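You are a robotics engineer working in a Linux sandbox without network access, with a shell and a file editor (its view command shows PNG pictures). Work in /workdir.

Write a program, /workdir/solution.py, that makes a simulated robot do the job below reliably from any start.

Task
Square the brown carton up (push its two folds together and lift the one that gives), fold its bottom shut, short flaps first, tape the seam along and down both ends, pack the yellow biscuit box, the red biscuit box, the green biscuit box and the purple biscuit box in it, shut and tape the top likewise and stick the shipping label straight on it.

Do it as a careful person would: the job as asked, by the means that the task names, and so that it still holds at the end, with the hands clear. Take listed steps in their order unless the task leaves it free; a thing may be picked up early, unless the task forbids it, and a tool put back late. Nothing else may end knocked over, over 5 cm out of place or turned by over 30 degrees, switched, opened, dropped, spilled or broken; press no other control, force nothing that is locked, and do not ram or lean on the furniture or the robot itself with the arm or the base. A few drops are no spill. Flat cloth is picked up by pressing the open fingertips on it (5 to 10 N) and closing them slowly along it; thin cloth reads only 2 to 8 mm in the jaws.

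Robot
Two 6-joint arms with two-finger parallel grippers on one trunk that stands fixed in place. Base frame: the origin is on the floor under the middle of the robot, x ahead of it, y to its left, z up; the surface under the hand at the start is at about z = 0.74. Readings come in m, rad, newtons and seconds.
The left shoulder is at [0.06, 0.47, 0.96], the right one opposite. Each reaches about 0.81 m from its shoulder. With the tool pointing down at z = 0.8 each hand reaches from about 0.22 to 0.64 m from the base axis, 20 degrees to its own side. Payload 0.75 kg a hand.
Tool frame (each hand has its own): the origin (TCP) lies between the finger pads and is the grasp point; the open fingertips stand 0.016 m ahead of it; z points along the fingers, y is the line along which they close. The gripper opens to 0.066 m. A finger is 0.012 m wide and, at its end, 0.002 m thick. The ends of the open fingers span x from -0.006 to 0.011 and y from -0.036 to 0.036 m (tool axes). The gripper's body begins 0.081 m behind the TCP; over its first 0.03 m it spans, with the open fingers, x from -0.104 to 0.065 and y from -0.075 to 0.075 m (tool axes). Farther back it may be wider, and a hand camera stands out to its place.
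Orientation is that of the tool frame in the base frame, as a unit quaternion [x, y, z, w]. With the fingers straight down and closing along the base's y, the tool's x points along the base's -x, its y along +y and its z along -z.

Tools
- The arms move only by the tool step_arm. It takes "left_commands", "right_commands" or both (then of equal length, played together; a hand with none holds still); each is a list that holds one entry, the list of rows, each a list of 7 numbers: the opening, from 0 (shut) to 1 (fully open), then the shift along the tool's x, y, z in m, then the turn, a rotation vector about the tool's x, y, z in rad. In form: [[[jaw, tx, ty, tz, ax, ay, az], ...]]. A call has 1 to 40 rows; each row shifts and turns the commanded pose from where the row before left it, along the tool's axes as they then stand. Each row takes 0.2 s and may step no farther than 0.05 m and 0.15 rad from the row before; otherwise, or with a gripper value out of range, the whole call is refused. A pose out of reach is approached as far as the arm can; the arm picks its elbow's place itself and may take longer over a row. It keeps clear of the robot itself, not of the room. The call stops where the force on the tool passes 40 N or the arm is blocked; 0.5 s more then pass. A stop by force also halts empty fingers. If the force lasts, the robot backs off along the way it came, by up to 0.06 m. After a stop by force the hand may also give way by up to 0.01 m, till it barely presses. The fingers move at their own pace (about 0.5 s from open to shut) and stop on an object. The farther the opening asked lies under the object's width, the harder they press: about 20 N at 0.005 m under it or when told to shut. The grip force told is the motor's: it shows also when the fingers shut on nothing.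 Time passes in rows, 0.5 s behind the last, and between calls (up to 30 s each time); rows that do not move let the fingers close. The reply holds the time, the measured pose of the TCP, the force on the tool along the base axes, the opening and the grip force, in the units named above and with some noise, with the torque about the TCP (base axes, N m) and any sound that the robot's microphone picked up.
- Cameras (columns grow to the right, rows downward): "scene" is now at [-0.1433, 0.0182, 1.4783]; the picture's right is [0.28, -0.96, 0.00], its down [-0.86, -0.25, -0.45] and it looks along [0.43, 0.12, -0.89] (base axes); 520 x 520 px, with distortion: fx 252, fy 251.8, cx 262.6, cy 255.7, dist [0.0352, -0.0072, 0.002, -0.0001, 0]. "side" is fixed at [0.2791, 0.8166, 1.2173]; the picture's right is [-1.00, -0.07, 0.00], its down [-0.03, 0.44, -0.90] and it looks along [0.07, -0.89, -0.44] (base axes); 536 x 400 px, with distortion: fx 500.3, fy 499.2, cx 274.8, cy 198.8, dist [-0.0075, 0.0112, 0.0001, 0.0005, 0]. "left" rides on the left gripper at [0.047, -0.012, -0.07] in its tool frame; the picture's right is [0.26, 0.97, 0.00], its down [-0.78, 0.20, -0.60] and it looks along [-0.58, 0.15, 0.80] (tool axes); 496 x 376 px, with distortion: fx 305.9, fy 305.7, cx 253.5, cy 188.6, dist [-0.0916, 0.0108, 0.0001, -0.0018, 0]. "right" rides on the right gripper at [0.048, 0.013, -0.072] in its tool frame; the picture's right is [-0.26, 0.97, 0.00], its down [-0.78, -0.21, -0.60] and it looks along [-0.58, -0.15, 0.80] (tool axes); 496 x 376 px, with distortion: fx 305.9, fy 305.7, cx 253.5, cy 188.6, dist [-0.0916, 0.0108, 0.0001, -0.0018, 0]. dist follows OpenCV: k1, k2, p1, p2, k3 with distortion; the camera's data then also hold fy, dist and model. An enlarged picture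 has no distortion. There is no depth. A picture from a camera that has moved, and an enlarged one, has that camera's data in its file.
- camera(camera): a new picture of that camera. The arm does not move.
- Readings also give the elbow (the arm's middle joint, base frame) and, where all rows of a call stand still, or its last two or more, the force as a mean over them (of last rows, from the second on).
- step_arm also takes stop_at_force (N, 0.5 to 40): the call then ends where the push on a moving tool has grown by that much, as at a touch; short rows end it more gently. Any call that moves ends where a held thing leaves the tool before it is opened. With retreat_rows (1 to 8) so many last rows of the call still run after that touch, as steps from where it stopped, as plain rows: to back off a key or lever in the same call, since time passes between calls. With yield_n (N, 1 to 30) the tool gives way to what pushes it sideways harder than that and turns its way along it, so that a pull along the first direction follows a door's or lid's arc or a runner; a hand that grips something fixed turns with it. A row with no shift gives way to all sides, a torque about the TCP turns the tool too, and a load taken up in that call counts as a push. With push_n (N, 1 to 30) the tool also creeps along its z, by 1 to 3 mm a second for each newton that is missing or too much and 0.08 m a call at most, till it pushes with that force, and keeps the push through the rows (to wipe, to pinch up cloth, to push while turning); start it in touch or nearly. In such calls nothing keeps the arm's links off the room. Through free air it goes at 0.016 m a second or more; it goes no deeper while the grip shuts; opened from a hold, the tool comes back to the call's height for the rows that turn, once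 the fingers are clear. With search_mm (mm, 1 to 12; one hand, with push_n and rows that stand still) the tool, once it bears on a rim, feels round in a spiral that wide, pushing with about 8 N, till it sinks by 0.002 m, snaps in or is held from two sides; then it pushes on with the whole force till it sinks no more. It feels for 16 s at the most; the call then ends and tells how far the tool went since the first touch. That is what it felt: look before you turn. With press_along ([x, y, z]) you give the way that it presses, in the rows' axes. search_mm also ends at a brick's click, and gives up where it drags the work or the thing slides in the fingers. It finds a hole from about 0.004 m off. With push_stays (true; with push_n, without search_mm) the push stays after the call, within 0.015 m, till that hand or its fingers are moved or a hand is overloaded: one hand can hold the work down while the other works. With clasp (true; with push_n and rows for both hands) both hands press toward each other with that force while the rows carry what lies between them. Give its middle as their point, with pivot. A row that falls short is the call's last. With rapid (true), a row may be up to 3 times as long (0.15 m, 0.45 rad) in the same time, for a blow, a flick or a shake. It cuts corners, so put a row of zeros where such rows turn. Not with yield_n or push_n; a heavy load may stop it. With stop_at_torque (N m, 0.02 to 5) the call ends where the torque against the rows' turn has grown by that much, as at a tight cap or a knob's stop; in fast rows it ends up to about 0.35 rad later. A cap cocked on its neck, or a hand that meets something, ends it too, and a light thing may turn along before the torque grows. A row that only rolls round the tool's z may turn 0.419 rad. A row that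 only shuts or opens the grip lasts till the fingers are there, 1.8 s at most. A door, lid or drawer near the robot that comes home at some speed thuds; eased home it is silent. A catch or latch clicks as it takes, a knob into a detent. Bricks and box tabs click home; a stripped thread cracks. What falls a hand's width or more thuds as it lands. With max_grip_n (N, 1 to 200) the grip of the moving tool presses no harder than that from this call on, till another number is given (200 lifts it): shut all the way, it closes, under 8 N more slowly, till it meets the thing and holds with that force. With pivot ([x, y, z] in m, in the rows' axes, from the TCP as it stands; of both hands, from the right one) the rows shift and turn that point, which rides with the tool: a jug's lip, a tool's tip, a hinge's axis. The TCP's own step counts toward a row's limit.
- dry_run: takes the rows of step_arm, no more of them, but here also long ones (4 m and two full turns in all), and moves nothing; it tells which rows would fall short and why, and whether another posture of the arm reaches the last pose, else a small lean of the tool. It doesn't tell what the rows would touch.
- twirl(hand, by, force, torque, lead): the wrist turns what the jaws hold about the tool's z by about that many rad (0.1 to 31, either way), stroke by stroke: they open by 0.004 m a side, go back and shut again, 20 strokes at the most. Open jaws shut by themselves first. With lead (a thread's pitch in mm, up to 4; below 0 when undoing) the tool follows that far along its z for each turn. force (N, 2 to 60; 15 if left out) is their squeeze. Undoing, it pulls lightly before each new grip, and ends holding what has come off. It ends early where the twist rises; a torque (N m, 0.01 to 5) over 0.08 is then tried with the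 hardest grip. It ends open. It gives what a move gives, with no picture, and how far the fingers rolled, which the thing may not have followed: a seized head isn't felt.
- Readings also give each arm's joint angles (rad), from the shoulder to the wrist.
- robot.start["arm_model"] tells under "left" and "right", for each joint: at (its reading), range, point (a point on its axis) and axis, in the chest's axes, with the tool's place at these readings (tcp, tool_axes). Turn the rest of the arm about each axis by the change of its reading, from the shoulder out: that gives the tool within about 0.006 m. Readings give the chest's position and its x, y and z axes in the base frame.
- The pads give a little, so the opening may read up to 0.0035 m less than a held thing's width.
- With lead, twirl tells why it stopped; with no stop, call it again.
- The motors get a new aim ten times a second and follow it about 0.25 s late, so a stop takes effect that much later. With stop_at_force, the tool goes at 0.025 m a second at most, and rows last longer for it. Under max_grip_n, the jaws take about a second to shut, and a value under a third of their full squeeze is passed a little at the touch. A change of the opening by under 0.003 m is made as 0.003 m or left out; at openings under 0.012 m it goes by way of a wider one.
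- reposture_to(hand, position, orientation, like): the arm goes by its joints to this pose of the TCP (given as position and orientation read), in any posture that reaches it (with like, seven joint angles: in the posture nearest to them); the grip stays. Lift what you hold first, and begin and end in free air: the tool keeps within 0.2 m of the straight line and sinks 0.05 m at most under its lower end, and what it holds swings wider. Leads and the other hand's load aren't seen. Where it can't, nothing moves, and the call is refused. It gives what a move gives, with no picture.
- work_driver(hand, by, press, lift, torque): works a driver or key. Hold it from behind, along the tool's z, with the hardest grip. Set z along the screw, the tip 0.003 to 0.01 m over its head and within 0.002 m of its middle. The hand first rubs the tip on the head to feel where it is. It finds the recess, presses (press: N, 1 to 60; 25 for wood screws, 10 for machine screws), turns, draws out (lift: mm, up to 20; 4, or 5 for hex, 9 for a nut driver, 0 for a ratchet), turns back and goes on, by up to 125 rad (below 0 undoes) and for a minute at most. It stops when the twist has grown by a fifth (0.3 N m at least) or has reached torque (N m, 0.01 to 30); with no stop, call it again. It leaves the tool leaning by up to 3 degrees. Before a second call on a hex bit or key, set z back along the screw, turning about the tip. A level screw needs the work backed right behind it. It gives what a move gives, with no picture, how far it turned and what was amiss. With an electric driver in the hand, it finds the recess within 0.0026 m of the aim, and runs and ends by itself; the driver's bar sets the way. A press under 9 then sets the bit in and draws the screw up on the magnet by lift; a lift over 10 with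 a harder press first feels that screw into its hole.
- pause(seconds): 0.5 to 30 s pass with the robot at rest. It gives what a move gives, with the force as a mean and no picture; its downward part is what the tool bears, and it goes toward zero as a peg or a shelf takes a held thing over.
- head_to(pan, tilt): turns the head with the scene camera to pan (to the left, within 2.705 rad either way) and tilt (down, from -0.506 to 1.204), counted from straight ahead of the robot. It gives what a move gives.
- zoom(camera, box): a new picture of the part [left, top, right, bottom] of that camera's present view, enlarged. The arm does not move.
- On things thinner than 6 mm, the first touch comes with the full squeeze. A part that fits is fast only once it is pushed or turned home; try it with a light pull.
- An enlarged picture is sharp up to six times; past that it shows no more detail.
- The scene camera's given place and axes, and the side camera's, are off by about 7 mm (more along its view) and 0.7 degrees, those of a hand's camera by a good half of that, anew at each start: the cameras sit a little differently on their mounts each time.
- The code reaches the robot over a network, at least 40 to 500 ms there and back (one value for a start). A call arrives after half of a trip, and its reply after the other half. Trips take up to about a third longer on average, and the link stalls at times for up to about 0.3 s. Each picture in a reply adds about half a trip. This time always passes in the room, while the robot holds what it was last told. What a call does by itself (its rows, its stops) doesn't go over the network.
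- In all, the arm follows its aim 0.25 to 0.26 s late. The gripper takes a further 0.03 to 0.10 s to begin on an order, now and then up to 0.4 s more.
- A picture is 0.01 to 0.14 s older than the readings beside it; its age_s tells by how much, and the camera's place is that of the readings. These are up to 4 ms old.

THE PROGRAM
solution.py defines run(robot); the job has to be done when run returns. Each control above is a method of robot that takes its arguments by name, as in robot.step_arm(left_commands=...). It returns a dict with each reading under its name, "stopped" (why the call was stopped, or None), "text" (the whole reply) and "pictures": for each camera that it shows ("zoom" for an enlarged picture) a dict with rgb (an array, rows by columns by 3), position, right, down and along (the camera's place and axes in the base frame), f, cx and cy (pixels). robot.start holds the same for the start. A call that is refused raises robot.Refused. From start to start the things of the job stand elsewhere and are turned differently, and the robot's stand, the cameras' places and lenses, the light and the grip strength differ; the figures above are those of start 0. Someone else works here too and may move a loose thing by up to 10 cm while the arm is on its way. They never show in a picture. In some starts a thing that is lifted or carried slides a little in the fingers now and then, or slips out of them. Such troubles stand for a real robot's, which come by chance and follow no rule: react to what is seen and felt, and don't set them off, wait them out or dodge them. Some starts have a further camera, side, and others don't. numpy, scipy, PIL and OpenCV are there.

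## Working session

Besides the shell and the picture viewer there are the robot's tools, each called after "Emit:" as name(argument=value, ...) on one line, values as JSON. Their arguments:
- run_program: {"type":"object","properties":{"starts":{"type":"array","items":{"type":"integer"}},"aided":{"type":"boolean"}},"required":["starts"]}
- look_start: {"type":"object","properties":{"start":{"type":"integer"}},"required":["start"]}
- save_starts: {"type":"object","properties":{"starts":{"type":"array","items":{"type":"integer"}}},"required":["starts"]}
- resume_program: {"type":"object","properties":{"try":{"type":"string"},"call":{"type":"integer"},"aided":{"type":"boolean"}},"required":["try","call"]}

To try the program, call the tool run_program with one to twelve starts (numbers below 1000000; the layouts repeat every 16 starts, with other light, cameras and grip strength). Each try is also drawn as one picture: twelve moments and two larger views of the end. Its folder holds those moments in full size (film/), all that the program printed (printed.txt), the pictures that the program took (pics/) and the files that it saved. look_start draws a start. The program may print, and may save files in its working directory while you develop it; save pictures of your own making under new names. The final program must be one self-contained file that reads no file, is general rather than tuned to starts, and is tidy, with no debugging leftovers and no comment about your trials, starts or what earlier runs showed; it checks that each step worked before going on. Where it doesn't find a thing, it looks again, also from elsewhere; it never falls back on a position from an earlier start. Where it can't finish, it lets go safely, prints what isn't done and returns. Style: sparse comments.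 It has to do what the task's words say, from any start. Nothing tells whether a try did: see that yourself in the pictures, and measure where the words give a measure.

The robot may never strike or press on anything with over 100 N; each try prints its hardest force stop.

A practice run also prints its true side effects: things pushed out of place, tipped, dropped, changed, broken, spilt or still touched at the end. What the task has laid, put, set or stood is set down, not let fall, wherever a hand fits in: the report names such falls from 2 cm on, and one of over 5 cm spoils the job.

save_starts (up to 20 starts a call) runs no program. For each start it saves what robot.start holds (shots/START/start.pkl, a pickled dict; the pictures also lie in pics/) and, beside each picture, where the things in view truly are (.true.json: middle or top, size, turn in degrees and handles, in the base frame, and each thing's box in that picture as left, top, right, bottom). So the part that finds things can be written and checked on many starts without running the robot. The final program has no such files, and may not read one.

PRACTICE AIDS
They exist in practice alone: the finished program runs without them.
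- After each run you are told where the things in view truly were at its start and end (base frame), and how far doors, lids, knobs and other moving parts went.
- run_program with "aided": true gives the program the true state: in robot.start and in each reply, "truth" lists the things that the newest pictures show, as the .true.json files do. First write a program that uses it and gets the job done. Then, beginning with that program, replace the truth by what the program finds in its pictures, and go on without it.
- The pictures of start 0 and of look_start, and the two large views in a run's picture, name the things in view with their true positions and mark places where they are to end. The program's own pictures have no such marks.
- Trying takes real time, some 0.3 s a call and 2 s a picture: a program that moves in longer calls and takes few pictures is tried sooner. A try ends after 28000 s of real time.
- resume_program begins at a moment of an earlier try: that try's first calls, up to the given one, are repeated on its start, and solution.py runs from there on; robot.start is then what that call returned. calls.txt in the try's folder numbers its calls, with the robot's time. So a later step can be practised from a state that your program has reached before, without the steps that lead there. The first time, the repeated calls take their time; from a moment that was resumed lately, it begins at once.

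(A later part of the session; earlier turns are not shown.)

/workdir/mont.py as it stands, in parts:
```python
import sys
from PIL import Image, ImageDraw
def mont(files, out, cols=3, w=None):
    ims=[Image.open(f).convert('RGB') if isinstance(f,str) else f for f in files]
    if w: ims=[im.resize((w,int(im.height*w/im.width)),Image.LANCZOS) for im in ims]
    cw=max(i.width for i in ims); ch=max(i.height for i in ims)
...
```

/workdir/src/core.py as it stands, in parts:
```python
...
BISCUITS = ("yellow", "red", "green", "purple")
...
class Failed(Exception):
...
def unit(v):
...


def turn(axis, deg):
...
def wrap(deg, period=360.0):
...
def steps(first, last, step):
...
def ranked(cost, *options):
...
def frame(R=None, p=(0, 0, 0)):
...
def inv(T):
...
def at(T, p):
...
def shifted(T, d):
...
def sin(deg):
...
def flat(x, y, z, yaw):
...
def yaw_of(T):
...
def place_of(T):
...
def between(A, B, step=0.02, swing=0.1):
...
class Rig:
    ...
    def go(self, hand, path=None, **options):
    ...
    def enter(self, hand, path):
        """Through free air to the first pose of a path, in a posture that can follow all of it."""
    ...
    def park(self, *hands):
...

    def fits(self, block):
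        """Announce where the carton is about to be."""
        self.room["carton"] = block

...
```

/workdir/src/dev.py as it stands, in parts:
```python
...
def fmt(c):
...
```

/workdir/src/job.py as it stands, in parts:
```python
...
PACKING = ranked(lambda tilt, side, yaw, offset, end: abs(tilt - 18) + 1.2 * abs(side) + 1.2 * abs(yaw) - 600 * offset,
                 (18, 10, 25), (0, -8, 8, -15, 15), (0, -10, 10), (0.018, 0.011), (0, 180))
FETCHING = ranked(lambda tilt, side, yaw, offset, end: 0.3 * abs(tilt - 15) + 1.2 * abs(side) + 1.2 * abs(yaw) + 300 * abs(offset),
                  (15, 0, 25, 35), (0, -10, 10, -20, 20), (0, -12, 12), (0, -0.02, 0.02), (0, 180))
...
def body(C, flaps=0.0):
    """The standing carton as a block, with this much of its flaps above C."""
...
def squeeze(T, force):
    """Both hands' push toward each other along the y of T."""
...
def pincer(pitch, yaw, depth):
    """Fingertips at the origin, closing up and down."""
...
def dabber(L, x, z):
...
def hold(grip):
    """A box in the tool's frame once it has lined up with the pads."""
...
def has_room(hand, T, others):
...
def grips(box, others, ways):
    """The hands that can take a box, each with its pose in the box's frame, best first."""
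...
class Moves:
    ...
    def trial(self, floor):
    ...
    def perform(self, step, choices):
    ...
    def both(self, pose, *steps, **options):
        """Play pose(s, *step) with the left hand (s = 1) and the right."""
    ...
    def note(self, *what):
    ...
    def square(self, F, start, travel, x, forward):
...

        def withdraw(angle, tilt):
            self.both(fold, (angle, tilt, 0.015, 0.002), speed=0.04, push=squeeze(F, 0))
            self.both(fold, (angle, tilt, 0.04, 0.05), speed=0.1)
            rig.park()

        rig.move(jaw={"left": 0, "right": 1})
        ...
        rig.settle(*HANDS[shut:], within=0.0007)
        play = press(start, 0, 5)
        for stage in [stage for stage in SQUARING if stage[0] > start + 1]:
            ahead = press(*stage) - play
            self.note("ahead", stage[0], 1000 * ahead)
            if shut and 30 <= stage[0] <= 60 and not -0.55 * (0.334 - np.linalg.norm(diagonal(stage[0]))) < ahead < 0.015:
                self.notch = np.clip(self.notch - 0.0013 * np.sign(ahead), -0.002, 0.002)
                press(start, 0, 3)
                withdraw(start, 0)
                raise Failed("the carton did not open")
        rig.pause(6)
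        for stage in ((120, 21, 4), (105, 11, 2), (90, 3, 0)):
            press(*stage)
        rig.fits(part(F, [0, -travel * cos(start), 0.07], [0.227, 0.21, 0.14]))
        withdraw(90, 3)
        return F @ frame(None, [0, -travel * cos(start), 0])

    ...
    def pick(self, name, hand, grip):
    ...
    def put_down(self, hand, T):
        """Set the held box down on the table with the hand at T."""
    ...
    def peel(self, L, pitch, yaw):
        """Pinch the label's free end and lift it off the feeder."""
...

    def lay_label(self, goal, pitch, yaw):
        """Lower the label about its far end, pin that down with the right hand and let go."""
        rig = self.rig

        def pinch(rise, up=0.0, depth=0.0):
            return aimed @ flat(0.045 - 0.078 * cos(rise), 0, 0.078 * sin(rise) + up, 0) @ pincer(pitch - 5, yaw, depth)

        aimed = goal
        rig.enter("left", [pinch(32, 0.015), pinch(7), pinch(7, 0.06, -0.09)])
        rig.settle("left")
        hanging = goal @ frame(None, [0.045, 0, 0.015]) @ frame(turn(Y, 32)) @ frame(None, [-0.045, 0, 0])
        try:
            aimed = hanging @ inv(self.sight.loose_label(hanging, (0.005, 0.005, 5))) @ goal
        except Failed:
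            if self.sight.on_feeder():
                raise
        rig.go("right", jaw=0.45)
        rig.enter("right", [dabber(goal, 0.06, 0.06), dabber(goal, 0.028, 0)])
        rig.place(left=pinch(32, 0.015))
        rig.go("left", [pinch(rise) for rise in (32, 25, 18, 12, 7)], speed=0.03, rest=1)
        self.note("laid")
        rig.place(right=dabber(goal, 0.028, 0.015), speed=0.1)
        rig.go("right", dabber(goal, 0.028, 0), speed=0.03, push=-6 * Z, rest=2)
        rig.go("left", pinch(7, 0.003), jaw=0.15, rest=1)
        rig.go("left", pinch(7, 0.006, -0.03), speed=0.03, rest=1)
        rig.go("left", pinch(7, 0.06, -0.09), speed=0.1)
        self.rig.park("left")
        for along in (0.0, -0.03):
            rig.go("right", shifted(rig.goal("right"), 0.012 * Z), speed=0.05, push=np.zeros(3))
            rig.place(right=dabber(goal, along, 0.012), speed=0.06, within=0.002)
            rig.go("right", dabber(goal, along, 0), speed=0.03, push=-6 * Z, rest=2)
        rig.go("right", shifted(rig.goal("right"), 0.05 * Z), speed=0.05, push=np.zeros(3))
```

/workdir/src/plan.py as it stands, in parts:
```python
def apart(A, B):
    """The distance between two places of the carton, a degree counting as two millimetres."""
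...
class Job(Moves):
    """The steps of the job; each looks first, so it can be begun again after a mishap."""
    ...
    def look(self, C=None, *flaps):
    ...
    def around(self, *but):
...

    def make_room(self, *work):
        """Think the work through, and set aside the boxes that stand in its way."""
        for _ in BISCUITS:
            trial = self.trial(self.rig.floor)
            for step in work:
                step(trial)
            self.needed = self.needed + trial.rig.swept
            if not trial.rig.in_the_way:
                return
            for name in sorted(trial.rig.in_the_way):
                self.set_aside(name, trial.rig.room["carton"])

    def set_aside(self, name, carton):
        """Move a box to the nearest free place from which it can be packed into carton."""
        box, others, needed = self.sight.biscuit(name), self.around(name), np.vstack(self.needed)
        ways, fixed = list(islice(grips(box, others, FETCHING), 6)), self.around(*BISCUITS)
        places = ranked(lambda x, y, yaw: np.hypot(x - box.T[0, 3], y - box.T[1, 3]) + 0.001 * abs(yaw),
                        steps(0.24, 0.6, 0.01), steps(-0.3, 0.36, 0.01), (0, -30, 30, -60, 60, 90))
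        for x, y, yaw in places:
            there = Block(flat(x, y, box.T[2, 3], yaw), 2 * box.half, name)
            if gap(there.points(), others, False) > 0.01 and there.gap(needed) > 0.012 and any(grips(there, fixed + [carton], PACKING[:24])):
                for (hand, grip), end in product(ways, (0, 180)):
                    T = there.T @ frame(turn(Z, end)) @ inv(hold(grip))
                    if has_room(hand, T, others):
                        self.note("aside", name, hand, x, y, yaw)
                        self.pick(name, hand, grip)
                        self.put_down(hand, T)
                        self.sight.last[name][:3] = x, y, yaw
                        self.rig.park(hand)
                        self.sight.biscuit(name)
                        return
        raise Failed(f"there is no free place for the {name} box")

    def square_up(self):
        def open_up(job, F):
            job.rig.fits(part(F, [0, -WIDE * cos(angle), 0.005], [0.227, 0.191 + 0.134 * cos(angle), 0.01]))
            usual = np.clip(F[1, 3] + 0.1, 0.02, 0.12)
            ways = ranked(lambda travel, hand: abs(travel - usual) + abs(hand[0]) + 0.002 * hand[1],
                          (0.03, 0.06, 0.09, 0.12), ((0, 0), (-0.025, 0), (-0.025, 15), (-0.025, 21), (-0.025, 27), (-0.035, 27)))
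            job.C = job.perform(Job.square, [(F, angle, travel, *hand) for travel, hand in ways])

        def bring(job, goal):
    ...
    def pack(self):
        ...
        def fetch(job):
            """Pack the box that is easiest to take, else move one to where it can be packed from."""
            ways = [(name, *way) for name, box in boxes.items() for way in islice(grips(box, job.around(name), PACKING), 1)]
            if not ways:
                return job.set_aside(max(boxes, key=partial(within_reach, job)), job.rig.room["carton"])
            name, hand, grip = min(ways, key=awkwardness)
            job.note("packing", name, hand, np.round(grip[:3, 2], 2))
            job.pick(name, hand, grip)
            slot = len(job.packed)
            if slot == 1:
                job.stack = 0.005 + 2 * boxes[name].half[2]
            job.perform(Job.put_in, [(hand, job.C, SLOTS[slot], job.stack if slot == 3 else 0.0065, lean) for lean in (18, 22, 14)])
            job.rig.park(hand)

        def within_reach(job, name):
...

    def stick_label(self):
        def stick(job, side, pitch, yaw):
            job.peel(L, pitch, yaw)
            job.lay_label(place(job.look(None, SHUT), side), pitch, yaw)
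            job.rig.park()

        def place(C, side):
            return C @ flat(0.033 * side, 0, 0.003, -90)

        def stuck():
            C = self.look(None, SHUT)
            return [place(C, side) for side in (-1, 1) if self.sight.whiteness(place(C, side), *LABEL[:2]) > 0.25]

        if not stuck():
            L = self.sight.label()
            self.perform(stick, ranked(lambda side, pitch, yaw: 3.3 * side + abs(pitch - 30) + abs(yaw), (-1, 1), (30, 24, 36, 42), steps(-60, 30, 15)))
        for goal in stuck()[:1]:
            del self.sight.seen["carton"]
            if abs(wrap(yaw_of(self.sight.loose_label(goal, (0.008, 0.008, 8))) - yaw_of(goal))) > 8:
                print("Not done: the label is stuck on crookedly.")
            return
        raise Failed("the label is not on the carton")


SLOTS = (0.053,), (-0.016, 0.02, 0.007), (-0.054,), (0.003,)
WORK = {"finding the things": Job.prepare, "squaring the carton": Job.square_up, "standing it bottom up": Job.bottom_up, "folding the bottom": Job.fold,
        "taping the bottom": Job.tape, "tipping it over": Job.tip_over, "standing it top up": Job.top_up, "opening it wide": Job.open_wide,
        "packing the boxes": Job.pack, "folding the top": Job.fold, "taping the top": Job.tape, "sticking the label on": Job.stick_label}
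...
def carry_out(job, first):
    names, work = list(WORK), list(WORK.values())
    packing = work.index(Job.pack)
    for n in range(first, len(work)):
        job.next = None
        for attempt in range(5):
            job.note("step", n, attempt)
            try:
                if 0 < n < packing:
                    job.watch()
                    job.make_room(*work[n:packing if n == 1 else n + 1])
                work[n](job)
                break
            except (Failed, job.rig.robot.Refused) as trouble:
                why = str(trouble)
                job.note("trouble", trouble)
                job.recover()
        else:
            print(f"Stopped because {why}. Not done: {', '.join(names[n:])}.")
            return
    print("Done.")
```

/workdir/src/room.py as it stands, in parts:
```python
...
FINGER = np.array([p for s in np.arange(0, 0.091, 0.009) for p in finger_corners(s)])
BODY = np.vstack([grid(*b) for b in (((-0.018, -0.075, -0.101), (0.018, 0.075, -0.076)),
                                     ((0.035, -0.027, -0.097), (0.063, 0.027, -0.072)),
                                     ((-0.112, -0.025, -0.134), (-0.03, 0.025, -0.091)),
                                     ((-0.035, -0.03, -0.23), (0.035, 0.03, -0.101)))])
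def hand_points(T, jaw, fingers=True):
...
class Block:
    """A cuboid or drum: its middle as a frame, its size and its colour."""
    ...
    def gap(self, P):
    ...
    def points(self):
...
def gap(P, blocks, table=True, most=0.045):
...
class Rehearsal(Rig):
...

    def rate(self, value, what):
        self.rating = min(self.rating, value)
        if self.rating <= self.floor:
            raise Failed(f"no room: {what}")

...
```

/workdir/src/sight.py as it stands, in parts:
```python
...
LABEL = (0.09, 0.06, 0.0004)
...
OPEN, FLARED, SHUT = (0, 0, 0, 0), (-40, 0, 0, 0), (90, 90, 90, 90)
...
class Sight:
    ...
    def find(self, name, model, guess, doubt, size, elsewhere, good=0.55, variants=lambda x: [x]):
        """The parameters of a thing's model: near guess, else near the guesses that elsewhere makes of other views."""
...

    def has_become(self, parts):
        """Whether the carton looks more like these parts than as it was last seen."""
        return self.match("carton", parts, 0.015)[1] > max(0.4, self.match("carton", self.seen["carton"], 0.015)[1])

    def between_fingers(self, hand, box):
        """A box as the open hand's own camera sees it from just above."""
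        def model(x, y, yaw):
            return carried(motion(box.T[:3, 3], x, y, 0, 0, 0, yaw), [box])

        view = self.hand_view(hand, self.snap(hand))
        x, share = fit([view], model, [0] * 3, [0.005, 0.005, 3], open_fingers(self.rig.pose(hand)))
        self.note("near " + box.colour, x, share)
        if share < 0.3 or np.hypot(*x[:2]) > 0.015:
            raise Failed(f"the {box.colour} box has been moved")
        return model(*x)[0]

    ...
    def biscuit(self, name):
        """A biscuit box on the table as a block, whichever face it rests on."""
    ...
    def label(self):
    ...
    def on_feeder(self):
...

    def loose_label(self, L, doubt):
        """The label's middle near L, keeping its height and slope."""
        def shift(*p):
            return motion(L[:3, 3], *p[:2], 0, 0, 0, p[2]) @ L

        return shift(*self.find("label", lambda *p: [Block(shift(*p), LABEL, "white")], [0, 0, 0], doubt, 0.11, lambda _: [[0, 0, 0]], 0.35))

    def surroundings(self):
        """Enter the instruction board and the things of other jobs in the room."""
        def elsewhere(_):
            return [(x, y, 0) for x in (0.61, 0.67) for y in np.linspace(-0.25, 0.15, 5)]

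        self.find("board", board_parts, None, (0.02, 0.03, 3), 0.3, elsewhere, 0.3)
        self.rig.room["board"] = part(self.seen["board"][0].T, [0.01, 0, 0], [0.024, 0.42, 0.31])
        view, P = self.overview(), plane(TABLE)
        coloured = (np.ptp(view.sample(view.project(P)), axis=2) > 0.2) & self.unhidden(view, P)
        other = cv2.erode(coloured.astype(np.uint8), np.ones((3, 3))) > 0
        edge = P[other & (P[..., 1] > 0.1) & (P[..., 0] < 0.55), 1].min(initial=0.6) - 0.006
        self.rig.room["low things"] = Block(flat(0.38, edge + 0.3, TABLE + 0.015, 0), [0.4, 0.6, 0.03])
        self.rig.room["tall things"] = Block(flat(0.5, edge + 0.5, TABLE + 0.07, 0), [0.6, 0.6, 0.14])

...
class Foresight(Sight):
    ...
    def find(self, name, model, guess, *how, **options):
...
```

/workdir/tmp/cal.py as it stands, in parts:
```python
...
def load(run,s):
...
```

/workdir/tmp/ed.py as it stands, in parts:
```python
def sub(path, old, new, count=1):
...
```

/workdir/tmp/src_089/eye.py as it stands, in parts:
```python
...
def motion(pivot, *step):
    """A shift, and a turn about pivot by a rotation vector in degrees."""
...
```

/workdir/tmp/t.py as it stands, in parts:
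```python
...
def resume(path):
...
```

```bash
cd /workdir && cut -c1-200 runs/090_start27/log.txt | head -40; grep -A30 "## step 8" runs/090_start24/log.txt | cut -c1-200 | grep -v "gripped\|down\|near"; cat tmp/t.py; cat O; python3 mont.py 2 600 runs/090_start27/v*_trouble.jpg  $(ls runs/090_start24/v*.jpg | tail -6 | head -3) >/dev/null
```

```text
## step 0 finding the things try 0 call 0 t=0 real=0
  12 see gun [0.391 -0.429 0.489] 0.71 err [2 -1] -1
  14 see feeder [0.484 0.1 7.06] 0.65 true [0.483, 0.1, 0.815] -83.0 0
  24 see carton [0.317 -0.117 -13.4 3.11] 0.81 ?
  26 see board [0.657 -0.152 -9.17] 0.49 
  103 see gun [0.391 -0.429 0.493] 0.71 err [2 -1] -1
  104 see feeder [0.484 0.1 7.05] 0.65 true [0.483, 0.1, 0.815] -83.0 0
  109 see carton [0.317 -0.117 -13.4 3.12] 0.81 ?
  111 see board [0.657 -0.152 -9.17] 0.49 
## step 1 squaring the carton try 0 call 112 t=152 real=333
  aside purple right 0.51 -0.3 0
  127 see near purple [0.000378 -0.000714 -0.0706] 0.92 
  129 gripped purple: lag [6 -1 4] [0 0 -0] o 65.9 48.3 0.316 -0.117 -13 th2 
!! TROUBLE 139 there is no free place for the yellow box ['make_room', 'set_aside']
## step 1 squaring the carton try 1 call 149 t=267 real=443
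!! TROUBLE 157 there is no free place for the yellow box ['make_room', 'set_aside']
## step 1 squaring the carton try 2 call 167 t=290 real=465
!! TROUBLE 174 there is no free place for the yellow box ['make_room', 'set_aside']
## step 1 squaring the carton try 3 call 184 t=313 real=487
!! TROUBLE 191 there is no free place for the yellow box ['make_room', 'set_aside']
## step 1 squaring the carton try 4 call 201 t=336 real=513
!! CRASH SystemError('stop') [('carry_out', 2266), ('job_note', 2382)]
## step 8 packing the boxes try 0 call 487 t=960 real=881
  488 see carton [0.283 -0.0146 0.305 89.3 -46.6 0.302 -1.6 0.214] 0.84 ?
  489 contents [0, 0, 0, 0]
  packing yellow left [0.31 0 -0.95]
  514 see carton [0.283 -0.0147 0.361 89.3 -46.9 0.342 -1.94 0.163] 0.84 ?
  515 contents [94, 0, 0, 0]
  packing green right [0.31 0 -0.95]
  537 see carton [0.283 -0.0145 0.473 89.5 -47.2 0.55 -2 -0.0834] 0.83 ?
  538 contents [95, 0, 78, 0]
  packing purple right [0.31 0 -0.95]
  563 see carton [0.285 -0.00901 0.608 89.3 -47.3 0.0963 -2.54 0.117] 0.83 ?
  564 contents [93, 0, 79, 81]
!! CRASH AttributeError("'Foresight' object has no attribute 'robot'") [('carry_out', 2271), ('pack', 2222), ('plan', 1355), ('choose', 1341), ('rating', 1329), ('rehearse', 2209), ('fetch', 2191), ('
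__name__='x'; exec(open('tmp/off.py').read())
def ev(j,f,*c):
    t=j.trial(-0.6); t.rig.rate=lambda v,w,r=t.rig: (v<r.rating) and (setattr(r,'rating',v),setattr(r,'what',w))
    try: f(t,*c)
    except Failed as e: return -9,short_(str(e).split('[')[0])+''.join(str(e).partition('[')[1:]),t
    return t.rig.rating,short_(t.rig.what),t
def tab(j,f,rows,cols):
    print(' '*12,*['%-16s'%fmt(c) for c in cols])
    for r in rows: print('%-12s'%fmt(r),*['%5.2f %-10s'%(lambda e:(e[0],e[1][:10]))(ev(j,f,r,c)) for c in cols])
def top(j,f,choices,n=4):
    res=sorted(((*ev(j,f,*c),c) for c in choices),key=lambda r:-r[0])
    for r in res[:n]: print('  %.2f'%r[0],r[1],fmt(r[3]),*r[2].rig.in_the_way)
def resume(path):
    calls,n,job,faults=pickle.load(open('/workdir/runs/'+path,'rb')); FAULTS.update(faults); job.plans={}; job.rig.awake=1e99; return job
def grip_at(psi): return frame(aim([cos(psi), 0, sin(psi)], Y), [GRIP, 0, 0]) @ frame(None, [-0.004, 0, -0.012])
#!/bin/bash
# ./O [-v] layouts : offline rehearsal on two cores
export OMP_NUM_THREADS=1 OPENBLAS_NUM_THREADS=1; v=""; [ "$1" = "-v" ] && { v=-v; shift; }
rm -f tmp/o_*.txt; echo "$@" | tr ' ' '\n' | timeout 570 xargs -P2 -I{} sh -c "python3 tmp/off.py $v {} > tmp/o_{}.txt 2>&1"
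for s in "$@"; do cat tmp/o_$s.txt | sed 's/ 1.00  / 1 /g' | grep -v '^$'; done
```

```bash
cd /workdir && cat tmp/off.py; python3 mont.py 2 650 runs/090_start27/v0140_trouble.jpg  runs/090_start24/v0563_carton.jpg; ls runs/090_start24/*.pkl runs/090_start27/*.pkl
```

```text
# think the whole job through on the layouts: python3 tmp/off.py [-v] 0 1 2
exec(open('tmp/ld.py').read()); exec(open('tmp/lays.py').read())
import time,os
Rig.enter=_enter
V='-v' in sys.argv
def short_(w): return w.replace('left','L').replace('right','R').replace(' hand','').replace(' and ','/').replace('the ','').replace(' cannot','!').replace('gun ','').replace(' ','')[:14]
_rate=Rehearsal.rate
def rate(s,v,what):
    if v<s.rating: s.what=what
    _rate(s,v,what)
Rehearsal.rate=rate; Rehearsal.what=''
def fmt(c):
    if isinstance(c,np.ndarray) and c.shape==(4,4): return '(%.3f %.3f %.0f)'%tuple(place_of(c))
    if isinstance(c,(tuple,list)): return '['+' '.join(map(fmt,c))+']'
    return '%.3g'%c if isinstance(c,float) else str(c)
def setup(s):
    L=layout(s); _,rig=fake(); rig.room=room_of(L)
    for n in BISCUITS: rig.room[n].colour=n
    for h in HANDS: rig.arms[h].rebase(PARK[h],postures(h,PARK[h])[0])
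    class S: seen={'gun':[],**{n:[rig.room[n]] for n in BISCUITS}}; last={'gun':[*at(L['gun'],ROLL)[:2],yaw_of(L['gun'])],'feeder':place_of(rig.room['label'].T),**{n:np.array([*place_of(rig.room[n].T),0]) for n in BISCUITS}}
    rig.awake=1e99; j=Job(rig,S); j.C=L['flat']; j.G=L['gun']; j=j.trial(-0.6); j.rig.rate=lambda v,w,r=j.rig: (v<r.rating) and (setattr(r,'rating',v),setattr(r,'what',w))
    return j
def note(self,*w):
    if self is TOP[0] and (w[0].startswith(('rated','aside','packing'))) and V: print('    ',*map(fmt,w))
    elif self is TOP[0] and w[0]=='aside': print('aside',w[1],end=' ')
Moves.note=note; TOP=[None]
Foresight.contents=lambda s,C: {n for n in BISCUITS if n not in s.rig.room}
Foresight.between_fingers=lambda s,h,b: b
Foresight.whiteness=lambda s,*a: float('label' not in s.rig.room)
Rehearsal.opening=lambda s,h: 0.05
from collections import Counter as Cnt
WHY=Cnt(); _fi=Failed.__init__
def fi(self,m):
    _fi(self,m); f=sys._getframe(1); names=[]
    while f: names.append(f.f_code.co_name); f=f.f_back
    mv=[n for n in names if n in vars(Moves) and n not in ('both','enter_both','roll','poise','choose','perform','plan','rating','park','jaws')]
    if 'for it' not in m: WHY[(mv or ['-'])[0]+':'+short_(m.replace('no room: ','').split('[')[0].split(' its')[0])]+=1
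Failed.__init__=fi
if __name__=='__main__':
  for s in [int(a) for a in sys.argv[1:] if a.isdigit()]:
    j=TOP[0]=setup(s); work=list(WORK.items())[1:]; print('==',s,end='\n' if V else ' ')
    for n,(name,step) in enumerate(work):
        if n>=int(os.environ.get('TO',99)): break
        t0=time.time(); j.rig.rating=1; j.rig.what=''; j.rig.in_the_way=set(); WHY.clear()
        try:
            if n==0 and 'TO' not in os.environ: j.make_room(*[w[1] for w in work[:7]])
            step(j)
        except Failed as e: print(name,'FAILED',e,WHY.most_common(6)); break
        if V and j.rig.rating<0.7: print('    why',WHY.most_common(5))
        print(f'{step.__name__} {j.rig.rating:.2f}',short_(j.rig.what),*j.rig.in_the_way,f'{time.time()-t0:.0f}s',end='\n' if V else ' | ',flush=True)
    print()
runs/090_start24/cp0.pkl
runs/090_start24/cp1.pkl
runs/090_start24/cp2.pkl
runs/090_start24/cp3.pkl
runs/090_start24/cp4.pkl
runs/090_start24/cp5.pkl
runs/090_start24/cp6.pkl
runs/090_start24/cp7.pkl
runs/090_start24/cp8.pkl
runs/090_start27/cp0.pkl
runs/090_start27/cp1.pkl
```

View /workdir/tmp/m.png

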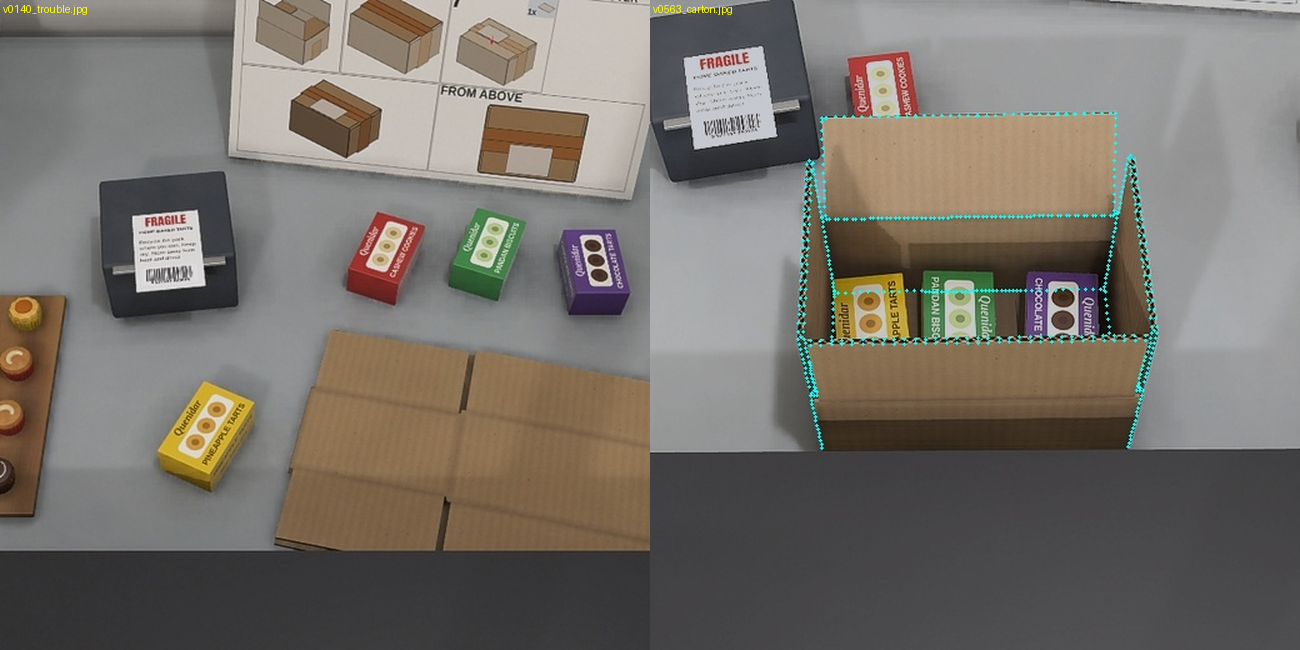

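```bash
cd /workdir && cat tmp/ed.py; cat > /tmp/e1.py <<'EOF'
exec(open('/workdir/tmp/ed.py').read())
sub('sight','''    def has_become(self, parts):
        return False
''','''    def between_fingers(self, hand, box):
        return box

    def whiteness(self, T, length, width):
        return 0.0

    def has_become(self, parts):
        return False
''')
sub('job','''        def withdraw(angle, tilt):
            self.both(fold, (angle, tilt, 0.015, 0.002), speed=0.04, push=squeeze(F, 0))
            self.both(fold, (angle, tilt, 0.04, 0.05), speed=0.1)
            rig.park()
''','''        def withdraw(angle, *backs):
            self.both(fold, *[(angle, 0, back, 0.002) for back in backs], speed=0.04, push=squeeze(F, 0))
            self.both(fold, (angle, 0, 0.04, 0.05), speed=0.1)
            rig.park()
''')
sub('job','withdraw(start, 0)','withdraw(start, 0.015)')
sub('job','withdraw(90, 3)','withdraw(78, 0.008, 0.03)')
EOF
python3 /tmp/e1.py; cat > /tmp/a.py <<'EOF'
exec(open('tmp/t.py').read())
j=resume('090_start27/cp1.pkl')
t=j.trial(-0.6); TOP[0]=t; V=True
work=list(WORK.values())
tr=t.trial(-0.6); TOP[0]=tr
for k,step in enumerate(work[1:8]):
    n0=len(tr.rig.swept); step(tr); P=np.vstack(tr.rig.swept[n0:]+[np.zeros((0,3))])
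    print(step.__name__, '%.2f'%tr.rig.rating, tr.rig.in_the_way, P.min(0) if len(P) else '', P.max(0) if len(P) else '')
pickle.dump((np.vstack(tr.rig.swept),tr.rig.room['carton'],j.rig.room),open('/tmp/sw.pkl','wb'))
EOF
time python3 /tmp/a.py
```

```text
def sub(path, old, new, count=1):
    path='/workdir/src/'+path+'.py' if '/' not in path else path
    s=open(path).read(); assert old in s, (path, old); open(path,'w').write(s.replace(old,new,count))
def between(path, a, b, new):
    path='/workdir/src/'+path+'.py' if '/' not in path else path
    s=open(path).read(); i=s.index(a); j=s.index(b,i+1) if b else len(s); open(path,'w').write(s[:i]+new+s[j:])
     rated rehearse 0.67 [(0.335 -0.080 0)]
     rated drag 0.90 [(0.317 -0.117 -13) (0.335 -0.080 0) 0 0]
     rated square 0.90 [(0.335 -0.080 0) 2 0.03 -0.025 0]
square_up 1.00 {'purple', 'yellow'} [ 0.18  -0.359  0.74 ] [0.45  0.156 0.79 ]
bottom_up 0.92 {'purple', 'yellow'} [ 0.222 -0.219  0.752] [0.449 0.078 0.79 ]
     rated bend_at 0.90 [(0.320 -0.000 20)]
     rated rehearse 0.82 [(0.320 -0.030 30)]
     rated long_flaps 0.90 [(0.305 -0.025 0) {-1: np.float64(0.0), 1: np.float64(0.0)} (0.320 -0.000 20) (0.320 -0.030 30)]
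fold 0.92 {'purple', 'yellow'} [ 0.208 -0.154  0.74 ] [0.432 0.121 0.778]
     rated press_and_tack 1.00 [28 0]
     rated pin_and_strip 1.00 [36 70]
     rated return_gun 0.91 [(0.250 -0.434 -15)]
tape 0.92 {'purple', 'yellow'} [ 0.188 -0.549  0.729] [ 0.528 -0.405  0.79 ]
     rated rehearse 0.82 [(0.335 -0.010 0) 6 0]
tip_over 0.92 {'purple', 'yellow'} [ 0.222 -0.138  0.74 ] [0.422 0.098 0.79 ]
top_up 0.92 {'purple', 'yellow'} [ 0.205 -0.119  0.752] [0.382 0.088 0.788]
open_wide 0.92 {'purple', 'yellow'} [ 0.461 -0.145  0.785] [ 0.478 -0.111  0.79 ]
real	0m31.149s
user	0m31.272s
sys	0m0.052s
```

```bash
cd /workdir && cat > /tmp/b.py <<'EOF'
exec(open('tmp/t.py').read())
j=resume('090_start27/cp1.pkl')
needed,carton,room=pickle.load(open('/tmp/sw.pkl','rb'))
for n,b in room.items(): print(n, fmt(b.T), np.round(2*b.half,3))
name='yellow'; box=room[name]
for moved in (0,1):
  if moved: room['purple']=Block(flat(0.51,-0.3,box.T[2,3],0),2*box.half,'purple')
  j.rig.room=room
  others=j.around(name); ways=list(islice(grips(box, others, FETCHING), 6)); fixed=j.around(*BISCUITS)
  print([h for h,_ in ways])
  for x in steps(0.24,0.62,0.02)[::-1]:
    row=''
    for y in steps(-0.42,0.36,0.02)[::-1]:
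        best=0
        for yaw in (0,-30,30,90):
            there=Block(flat(x,y,box.T[2,3],yaw),2*box.half,name); lv=0
            if gap(there.points(), others, False)>0.01:
                lv=1
                if there.gap(needed)>0.012:
                    lv=2
                    if any(grips(there, fixed+[carton], PACKING[:24])):
                        lv=3
                        if any(has_room(h,there.T@frame(turn(Z,e))@inv(hold(g)),others) for (h,g),e in product(ways,(0,180))): lv=4
            best=max(best,lv)
        row+='#.-pO'[best]
    print('%.2f'%x,row)
EOF
time python3 /tmp/b.py
```

```text
deck (-0.130 0.000 0) [0.6   1.3   0.092]
gun handle (0.272 -0.458 0) [0.14  0.024 0.03 ]
gun roll (0.391 -0.429 0) [0.108 0.108 0.058]
gun nose (0.452 -0.471 0) [0.114 0.062 0.058]
label (0.484 0.100 7) [0.09 0.06 0.  ]
feeder (0.522 0.105 7) [0.118 0.118 0.074]
yellow (0.323 0.062 153) [0.08  0.05  0.033]
red (0.528 -0.103 157) [0.08  0.05  0.033]
green (0.533 -0.202 157) [0.08  0.05  0.033]
purple (0.453 -0.307 47) [0.08  0.05  0.033]
carton (0.302 -0.182 -13) [0.227 0.334 0.013]
board (0.713 -0.161 -9) [0.024 0.42  0.31 ]
low things (0.380 0.506 0) [0.4  0.6  0.03]
tall things (0.500 0.706 0) [0.6  0.6  0.14]
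['left', 'left', 'left', 'left', 'left', 'right']
0.62 #------------####--------#############-O
0.60 #################-----################pO
0.58 ##################---###########OppppOOO
0.56 ##################---###########OOOOOOOO
0.54 ##################--#############OOOOOO-
0.52 ##################-p###############OOOp#
0.50 ##################..################OO.#
0.48 ##################.#####################
0.46 ##################.#####################
0.44 ##################.#####################
0.42 ###########.......######################
0.40 ##########--......######################
0.38 ##########-.......######################
0.36 ##########.......#######################
0.34 ##########.......#######################
0.32 ##########.......#######################
0.30 ##########.......#######################
0.28 ##########.......#####################.#
0.26 ##########......######################.#
0.24 ##########--....######################.#
['left', 'left', 'left', 'left', 'left', 'right']
0.62 #------------####--------#############-O
0.60 #################-----################pO
0.58 ##################---################OOO
0.56 ##################---###############pOOO
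0.54 ##################--#################OO-
0.52 ##################-p#################Op#
0.50 ##################..#################O.#
0.48 ##################.##################.##
0.46 ##################.#################.###
0.44 ##################.#####################
0.42 ###########.......######################
0.40 ##########--......######################
0.38 ##########-.......######################
0.36 ##########.......#######################
0.34 ##########.......#######################
0.32 ##########.......#######################
0.30 ##########.......#######################
0.28 ##########.......#####################.#
0.26 ##########......######################.#
0.24 ##########--....######################.#
real	0m3.186s
user	0m3.295s
sys	0m0.080s
```

```bash
cd /workdir && cat > /tmp/e2.py <<'EOF'
exec(open('/workdir/tmp/ed.py').read())
between('plan','    def make_room(','    def square_up(','''    def make_room(self, *work):
        """Think the work through, and set aside the boxes that stand in its way."""
        for _ in range(len(BISCUITS) + 1):
            trial = self.trial(self.rig.floor)
            for step in work:
                step(trial)
            earlier, self.needed = self.needed, self.needed + trial.rig.swept
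            if not trial.rig.in_the_way:
                return
            if not all(self.set_aside(name, trial.rig.room["carton"]) for name in sorted(trial.rig.in_the_way)):
                if not earlier and len(work) == 1:
                    raise Failed("there is no free place for the boxes")
                work, self.needed = work[:1], []

    def set_aside(self, name, carton):
        """Move a box to the nearest free place, if possible one from which it can be packed into carton; False if there is none."""
        box, others, needed = self.sight.biscuit(name), self.around(name), np.vstack(self.needed)
        ways, fixed = list(islice(grips(box, others, FETCHING), 6)), self.around(*BISCUITS) + [carton]
        places = ranked(lambda x, y, yaw: np.hypot(x - box.T[0, 3], y - box.T[1, 3]) + 0.001 * abs(yaw),
                        steps(0.24, 0.62, 0.01), steps(round(self.G[1, 3], 2) + 0.03, 0.36, 0.01), (0, -30, 30, -60, 60, 90))
        free = [Block(flat(x, y, box.T[2, 3], yaw), 2 * box.half, name) for x, y, yaw in places]
        free = [there for there in free if gap(there.points(), others, False) > 0.01 and there.gap(needed) > 0.012]
        for onward, there in product((PACKING[:24], FETCHING[:40]), free):
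            if apart(there.T, box.T) > 0.02 and any(grips(there, fixed, onward)):
                for (hand, grip), end in product(ways, (0, 180)):
                    T = there.T @ frame(turn(Z, end)) @ inv(hold(grip))
                    if has_room(hand, T, others):
                        self.note("aside", name, hand, there.T)
                        self.pick(name, hand, grip)
                        self.put_down(hand, T)
                        self.sight.last[name][:3] = place_of(there.T)
                        self.rig.park(hand)
                        self.sight.biscuit(name)
                        return True
        return False

''')
sub('plan','''            if not ways:
                return job.set_aside(max(boxes, key=partial(within_reach, job)), job.rig.room["carton"])
''','''            if not ways:
                if any(job.set_aside(name, job.rig.room["carton"]) for name in boxes if within_reach(job, name)):
                    return
                raise Failed("the boxes are out of reach")
''')
between('plan','    def stick_label(','\n\nSLOTS','''    def stick_label(self):
        def stick(job, side, pitch, yaw):
            job.peel(L, pitch, yaw)
            goal = place(job.look(None, SHUT), side)
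            tilts = ranked(lambda slope, roll: slope + 1.5 * roll, (25, 32, 39), (0, 7, 14, 21) if yaw else (0,))
            job.perform(Job.lay_label, [(goal, yaw, slope, -roll * np.sign(yaw)) for slope, roll in tilts])
            job.rig.park()

        def place(C, side):
            return C @ flat(0.033 * side, 0, 0.003, -90)

        def stuck():
            C = self.look(None, SHUT)
            return [place(C, side) for side in (-1, 1) if self.sight.whiteness(place(C, side), *LABEL[:2]) > 0.25]

        if not stuck():
            L = self.sight.label()
            self.perform(stick, ranked(lambda side, pitch, yaw: 3.3 * side + abs(pitch - 30) + abs(yaw), (-1, 1), (30, 24, 36, 42), steps(-60, 30, 15)))
        for goal in stuck()[:1]:
            del self.sight.seen["carton"]
            if abs(wrap(yaw_of(self.sight.loose_label(goal, 0.008, 8)) - yaw_of(goal))) > 8:
                raise Failed("the label is stuck on crookedly")
            return
        raise Failed("the label is not on the carton")
''')
between('job','    def lay_label(','        rig.place(right=dabber(goal, 0.028, 0.015)','''    def lay_label(self, goal, yaw, slope, roll):
        """Lower the label about its far end, pin that down with the right hand and let go."""
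        rig, aimed, clear = self.rig, goal, 0.015 + 0.03 * abs(sin(roll))

        def hanging(T, rise, up):
            return T @ frame(turn(X, roll) @ turn(Y, rise), [0.045, 0, up]) @ frame(None, [-0.045, 0, 0])

        def pinch(rise, up=0.0, back=0.0):
            T = hanging(aimed, rise, up) @ frame(turn(Y, slope - rise), [-0.033, 0, 0]) @ pincer(0, yaw, 0)
            return shifted(T, -back * unit(T[:3, 2] * [1, 1, 0]))

        def far_end(L):
            return flat(*at(L, 0.045 * X)[:2], 0, yaw_of(L @ frame(turn(Z, 90))))

        droop = slope + 7
        rig.spare(body(goal @ inv(flat(0, 0, 0, 0)) if False else self.C), [pinch(7), pinch(7, 0.006, 0.03)])
        rig.enter("left", [pinch(droop, clear), pinch(7), pinch(7, 0.06, 0.09)])
        for _ in range(2):
            rig.place(left=pinch(droop, clear))
            try:
                seen = self.sight.loose_label(hanging(aimed, droop, clear), 0.004, 4, 4)
            except Failed:
                if self.sight.on_feeder():
                    raise
                break
            aimed = far_end(goal) @ inv(far_end(seen)) @ aimed
        rig.go("right", jaw=0.45)
        rig.enter("right", [dabber(goal, 0.06, 0.06), dabber(goal, 0.028, 0)])
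        rig.place(left=pinch(droop, clear))
        rig.go("left", [pinch(rise) for rise in np.linspace(droop, 7, 5)], speed=0.03, rest=1)
        self.note("laid")
''')
sub('job','''        rig.spare(body(goal @ inv(flat(0, 0, 0, 0)) if False else self.C), [pinch(7), pinch(7, 0.006, 0.03)])
''','''        rig.rate(body(self.C).gap(at(pinch(7), np.vstack([BODY, FINGER[4:]]))) / 0.008, "left hand and carton")
''')
sub('job','pinch(7, 0.006, -0.03)','pinch(7, 0.006, 0.03)')
sub('job','pinch(7, 0.06, -0.09)','pinch(7, 0.06, 0.09)')
between('sight','    def loose_label(','    def surroundings(','''    def loose_label(self, L, shift, yaw, tilt=0.01):
        """The label near L, given the doubts about its place, turn and tilt."""
        def moved(x, y, yaw, roll, slope):
            return motion(at(L, -0.033 * X), x, y, 0, 0, 0, yaw) @ L @ motion(-0.033 * X, 0, 0, 0, roll, slope, 0)

        return moved(*self.find("label", lambda *p: [Block(moved(*p), LABEL, "white")], [0] * 5, (shift, shift, yaw, tilt, tilt), 0.11, lambda _: [[0] * 5], 0.35))

''')
sub('core','''    def fits(self, block):''','''    def rate(self, value, what):
        """Announce how much room a move leaves."""

    def fits(self, block):''')
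EOF
python3 /tmp/e2.py; sed -n 1,60p src/core.py | grep -n -A8 "def tip_at\|def motion\|def yaw_of\|def place_of\|def steps"; grep -n -A8 "def tip_at\|def motion" src/core.py | head -40; cat src/eye.py | sed -n 95,162p
```

```text
49:def steps(first, last, step):
50-    return np.arange(first, last + step / 2, step)
51-
52-
53-def ranked(cost, *options):
54-    return sorted(product(*options), key=lambda choice: cost(*choice))
55-
56-
57-def frame(R=None, p=(0, 0, 0)):
108:def tip_at(p, R, side=0.0):
109-    """Tool pose that puts the fingertips at p."""
110-    return frame(R, np.asarray(p, float) - R @ [0, side, TIP])
111-
112-
113-def blend(A, B, s):
114-    R = A[:3, :3] @ rotation(s * rotvec(A[:3, :3].T @ B[:3, :3]))
115-    return frame(R, A[:3, 3] + s * (B[:3, 3] - A[:3, 3]))
116-
            gate = np.maximum(gate, np.where(first & second, 0.6 * np.minimum(a, b), (first * 1.0 - second) * (a - b)))
        strength = gate * here ** 2 / (here ** 2 + 0.06 ** 2) * ((here >= before) & (here > after))
        offset = t[4:-4] + np.clip(0.5 * (before - after) / (before + after - 2 * here - 1e-9), -0.5, 0.5)
        best = np.argsort(-strength, axis=1)[:, :4]
        return np.take_along_axis(offset, best, 1), np.take_along_axis(strength, best, 1)


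def edge_points(parts, owner, place):
    T, half = np.array([b.T for b in parts])[owner], np.array([b.half for b in parts])[owner]
    return np.einsum("nij,nj->ni", T[:, :3, :3], place * half) + T[:, :3, 3]


def fit(views, model, guess, doubt, screens=()):
    """The parameters that lay model(*parameters) on the pictures, and the share of its outline that was found."""
    guess, doubt = np.array(guess, float), np.array(doubt, float)
    x, rng = np.zeros(len(guess)), np.random.default_rng(0)
    for spread, starts in ((1.0, 120), (0.35, 30), (0.1, 1), (0.05, 1)):
        parts, *nudged = [model(*(guess + doubt * (x + d))) for d in np.vstack([0 * x, 0.01 * np.eye(len(x))])]
        rows = []
        for view in views:
            owner, place, uv, normal, colours = view.outline(parts, screens)
            if len(uv):
                J = np.column_stack([((view.project(edge_points(p, owner, place)) - uv) * normal).sum(1) / 0.01 for p in nudged])
                reach = int(np.clip(2.5 * spread * np.linalg.norm(J, axis=1).max(), 6, 90))
                rows.append((J, *view.steps(uv, normal, colours, reach), colours[:, 0] != colours[:, 1]))
        if sum(len(r[0]) for r in rows) < 8:
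            return guess, 0.0
        J, offset, strength, outer = map(np.concatenate, zip(*rows))
        D = spread * rng.normal(size=(starts, len(x))) * (np.arange(starts) > 0)[:, None]
        for width in np.geomspace(max(2.0, 0.3 * spread * np.median(np.linalg.norm(J, axis=1))), 1.2, 7):
            miss = offset - (D @ J.T)[..., None]
            near = strength * np.exp(-0.5 * (miss / width) ** 2)
            share = near / (near.sum(2, keepdims=True) + 0.3) / (2 * width) ** 2
            A = (J.T * share.sum(2)[:, None]) @ J + np.eye(len(x))
            D += np.linalg.solve(A, ((share * miss).sum(2) @ J - D - x)[..., None])[..., 0]
        found = (strength * np.exp(-0.5 * ((offset - (D @ J.T)[..., None]) / 1.8) ** 2)).max(2)
        best = np.argmax(found.sum(1) - 0.5 * ((D + x) ** 2).sum(1))
        x += D[best]
    return guess + doubt * x, float(found[best][outer].sum() / max(outer.sum(), 30))


def part(T, middle, size, colour=None, drum=False):
    return Block(T @ frame(None, middle), size, colour, drum)


def motion(pivot, *step):
    """A shift, and a turn about pivot by a rotation vector in degrees."""
    R = rotation(np.radians(step[3:]))
    return frame(R, pivot - R @ pivot + step[:3])


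def carried(T, parts):
    return [Block(T @ b.T, 2 * b.half, b.colour, b.drum) for b in parts]


def carton_parts(K, angle, bottom, top):
    """The carton about its middle K (x to the left wall, y to the back one, z to the top); flaps go front, right, back, left."""
    across = WIDE * np.array([-cos(angle), sin(angle), 0])
    corners = [LONG * X - across, -LONG * X - across, -LONG * X + across, LONG * X + across]
    parts = []
    for n, (a, b) in enumerate(zip(corners, corners[1:] + corners[:1])):
        along, length, hinge = unit(b - a), np.linalg.norm(b - a), WALL / 2 - 0.0035 * (n % 2)
        W = K @ frame(np.column_stack([along, np.cross(Z, along), Z]), (a + b) / 2)
        parts.append(part(W, [0, 0.0015, 0], [length, 0.003, WALL], "card"))
        for s, folds in ((-1, bottom), (1, top)):
            H = W @ frame(turn(X, s * folds[n]), [0, 0, s * hinge])
            parts.append(part(H, [0, 0.0015, s * FLAP / 2], [length - 0.004, 0.003, FLAP], "card"))
    return parts
```

```bash
cd /workdir && cat > /tmp/e3.py <<'EOF'
exec(open('/workdir/tmp/ed.py').read())
sub('job','body(self.C).gap(at(pinch(7), np.vstack([BODY, FINGER[4:]]))) / 0.008','body(self.C, 0.003).gap(hand_points(pinch(7), 0)) / 0.005')
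sub('job','loose_label(hanging(aimed, droop, clear)','loose_label(hanging(goal, droop, clear)')
sub('plan','''            except (Failed, job.rig.robot.Refused) as trouble:''','''            except (Failed, job.rig.robot.Refused, ValueError, IndexError, KeyError) as trouble:''')
EOF
python3 /tmp/e3.py; ./B ''; cat > /tmp/a.py <<'EOF'
exec(open('tmp/t.py').read())
V=True
for s in sys.argv[1:]:
    j=resume(f'090_start{s}/cp11.pkl'); t=j.trial(-0.6); TOP[0]=t
    t.rig.rate=lambda v,w,r=t.rig: (v<r.rating) and (setattr(r,'rating',v),setattr(r,'what',w))
    t0=time.time(); t.stick_label(); print(s, t.rig.rating, t.rig.what, time.time()-t0)
EOF
python3 /tmp/a.py 22 23 17 29 31 19
```

```text
     rated stick 0.58 [-1 42 -60]
     rated lay_label 0.82 [(0.343 -0.047 -61) -60 39 21]
22 0.6923367261975113 left hand and feeder 1.0497021675109863
     rated stick 1.00 [-1 30 -30]
     rated lay_label 0.99 [(0.345 -0.042 -63) -30 32 -0]
23 1.0  0.26787281036376953
     rated stick 1.00 [-1 30 0]
     rated lay_label 1.00 [(0.340 -0.045 -62) 0 25 0]
17 1.0  0.09308266639709473
     rated stick 1.00 [-1 30 0]
     rated lay_label 1.00 [(0.343 -0.047 -63) 0 25 0]
29 1.0  0.08889913558959961
     rated stick 1.00 [-1 30 0]
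     rated lay_label 1.00 [(0.343 -0.045 -60) 0 25 0]
31 1.0  0.0871891975402832
     rated stick 1.00 [-1 30 0]
     rated lay_label 1.00 [(0.344 -0.042 -61) 0 25 0]
19 1.0  0.0908195972442627
```

```bash
cd /workdir && ./B 'watch=True, tries=2, cp="090_start22/cp11.pkl"'
```

```text
(no output)
```

Emit:
resume_program(try="090_start22", call=810, aided=true)

```text
start 22: the program ran to its end; ended at 1754 s after 54 calls; force stops 0; side effects: none; picture: runs/093_start22/film.png
truly, at the start (base frame, m): brown carton middle [0.367, -0.024, 0.742], turned -114.0 degrees; yellow biscuit box middle [0.523, 0.175, 0.756], turned 85.0 degrees; brown carton inside top [0.331, -0.008, 0.811], turned -114.0 degrees; red biscuit box middle [0.538, 0.074, 0.756], turned -81.0 degrees; green biscuit box middle [0.541, -0.07, 0.756], turned -31.0 degrees; purple biscuit box middle [0.534, -0.194, 0.756], turned -35.0 degrees; shipping label middle [0.345, 0.192, 0.815], turned -82.0 degrees; label feeder middle [0.382, 0.197, 0.777], turned -82.0 degrees; brown carton back wall middle [0.313, -0.147, 0.75], turned to 178.0 degrees (shut 90.0, open 0.0); brown carton left bottom flap middle [0.31, 0.037, 0.748], turned to 0.0 degrees (shut 90.0, open 0.0); brown carton left wall middle [0.38, 0.006, 0.748], turned to 2.0 degrees (shut 90.0, open 0.0); brown carton back top flap middle [0.386, -0.179, 0.75], turned to 0.0 degrees (shut 90.0, open 0.0); brown carton back bottom flap middle [0.239, -0.115, 0.75], turned to 0.0 degrees (shut 90.0, open 0.0); cashew cookie middle [0.399, 0.337, 0.759], turned 51.0 degrees; cashew cookie middle [0.341, 0.337, 0.759], turned 4.0 degrees; brown carton front bottom flap middle [0.294, 0.009, 0.742],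 turned to 0.0 degrees (shut 90.0, open 0.0)
truly, at the end (base frame, m): brown carton middle [0.433, 0.004, 0.787], turned -60.0 degrees; yellow biscuit box middle [0.356, 0.038, 0.764], turned 32.0 degrees; brown carton inside top [0.373, -0.031, 0.748], turned -60.0 degrees; red biscuit box middle [0.419, -0.07, 0.764], turned 25.0 degrees; green biscuit box middle [0.389, -0.022, 0.793], turned 30.0 degrees; purple biscuit box middle [0.386, -0.014, 0.76], turned -150.0 degrees; shipping label middle [0.349, -0.045, 0.835], turned -145.0 degrees; cashew cookie middle [0.283, 0.453, 0.759], turned -90.0 degrees; tiffin handle middle [0.32, 0.595, 0.769], turned -90.0 degrees; baked pineapple tart middle [0.341, 0.453, 0.759], turned 51.0 degrees; black thumb nut middle [0.25, 0.563, 0.749], turned -90.0 degrees; baked pineapple tart middle [0.283, 0.395, 0.759], turned 4.0 degrees; chocolate tart middle [0.341, 0.395, 0.759], turned -43.0 degrees; chocolate tart middle [0.399, 0.453, 0.759], turned 4.0 degrees; chocolate tart middle [0.283, 0.337, 0.759], turned -90.0 degrees; chocolate tart middle [0.399, 0.395, 0.759], turned 51.0 degrees
truly, parts that move: brown carton back wall turns from 90 (shut) to 0 (open) degrees: 178 at the start, 45 to 178 on the way, 89.8 at the end; brown carton left bottom flap turns from 90 (shut) to 0 (open) degrees: 0 at the start, -0.9 to 141.3 on the way, 89.7 at the end; brown carton left wall turns from 90 (shut) to 0 (open) degrees: 2 at the start, 2 to 135 on the way, 90.2 at the end; brown carton back top flap turns from 90 (shut) to 0 (open) degrees: 0 at the start, -1.5 to 90.4 on the way, 90.3 at the end; brown carton back bottom flap turns from 90 (shut) to 0 (open) degrees: 0 at the start, -1.5 to 90.5 on the way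, 90 at the end; brown carton front bottom flap turns from 90 (shut) to 0 (open) degrees: 0 at the start, -1.5 to 90.5 on the way, 90 at the end; brown carton front top flap turns from 90 (shut) to 0 (open) degrees: 0 at the start, -75.2 to 90.4 on the way, 89.9 at the end; brown carton left top flap turns from 90 (shut) to 0 (open) degrees: 0 at the start, -0.6 to 134.7 on the way, 90 at the end
Done.
```

```bash
cd /workdir && cut -c1-200 runs/093_start22/log.txt
```

```text
## step 11 sticking the label on try 0 call 810 t=1661 real=740
  811 see carton [0.372 -0.0307 28.5 90.1 89.9 90 90 90] 0.75 ?
  814 see feeder [0.344 0.192 7.93] 0.67 true [0.345, 0.192, 0.815] -82.0 0
  rated stick 0.58 [-1 42 -60]
  821 peeled: lag [-3 3 -7] [5 0 -1] o 0.3 65.6 0.372 -0.031 29 th90 ft90 lt90
  823 see carton [0.372 -0.0308 28.5 90.3 89.9 90 90 90] 0.74 0.372 -0.031 29 th90 ft90 lt90
  rated lay_label 0.82 [(0.343 -0.046 -62) -60 39 21]
  828 see label [-0.0106 -0.00348 1.17 -1.58 0.478] 0.84 true [0.333, -0.072, 0.887] -149.0 47
  832 see label [0.000503 -0.000251 -3.63 -3.34 -1.82] 0.82 true [0.343, -0.068, 0.887] -153.0 47
  836 laid: lag [1 3 -6] [-2 -0 -6] o 0.3 29.6 0.371 -0.032 29 th90 bt90 ft90 lt90 rt90
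  860 see carton [0.373 -0.0295 29.7 89.9 89.9 90 89.9 90] 0.75 ?
  863 see label [0.00167 -0.000971 5.9 8.33e-05 -0.000188] 0.97 true [0.349, -0.045, 0.835] -145.0 0
## end 864 ? real=801
```

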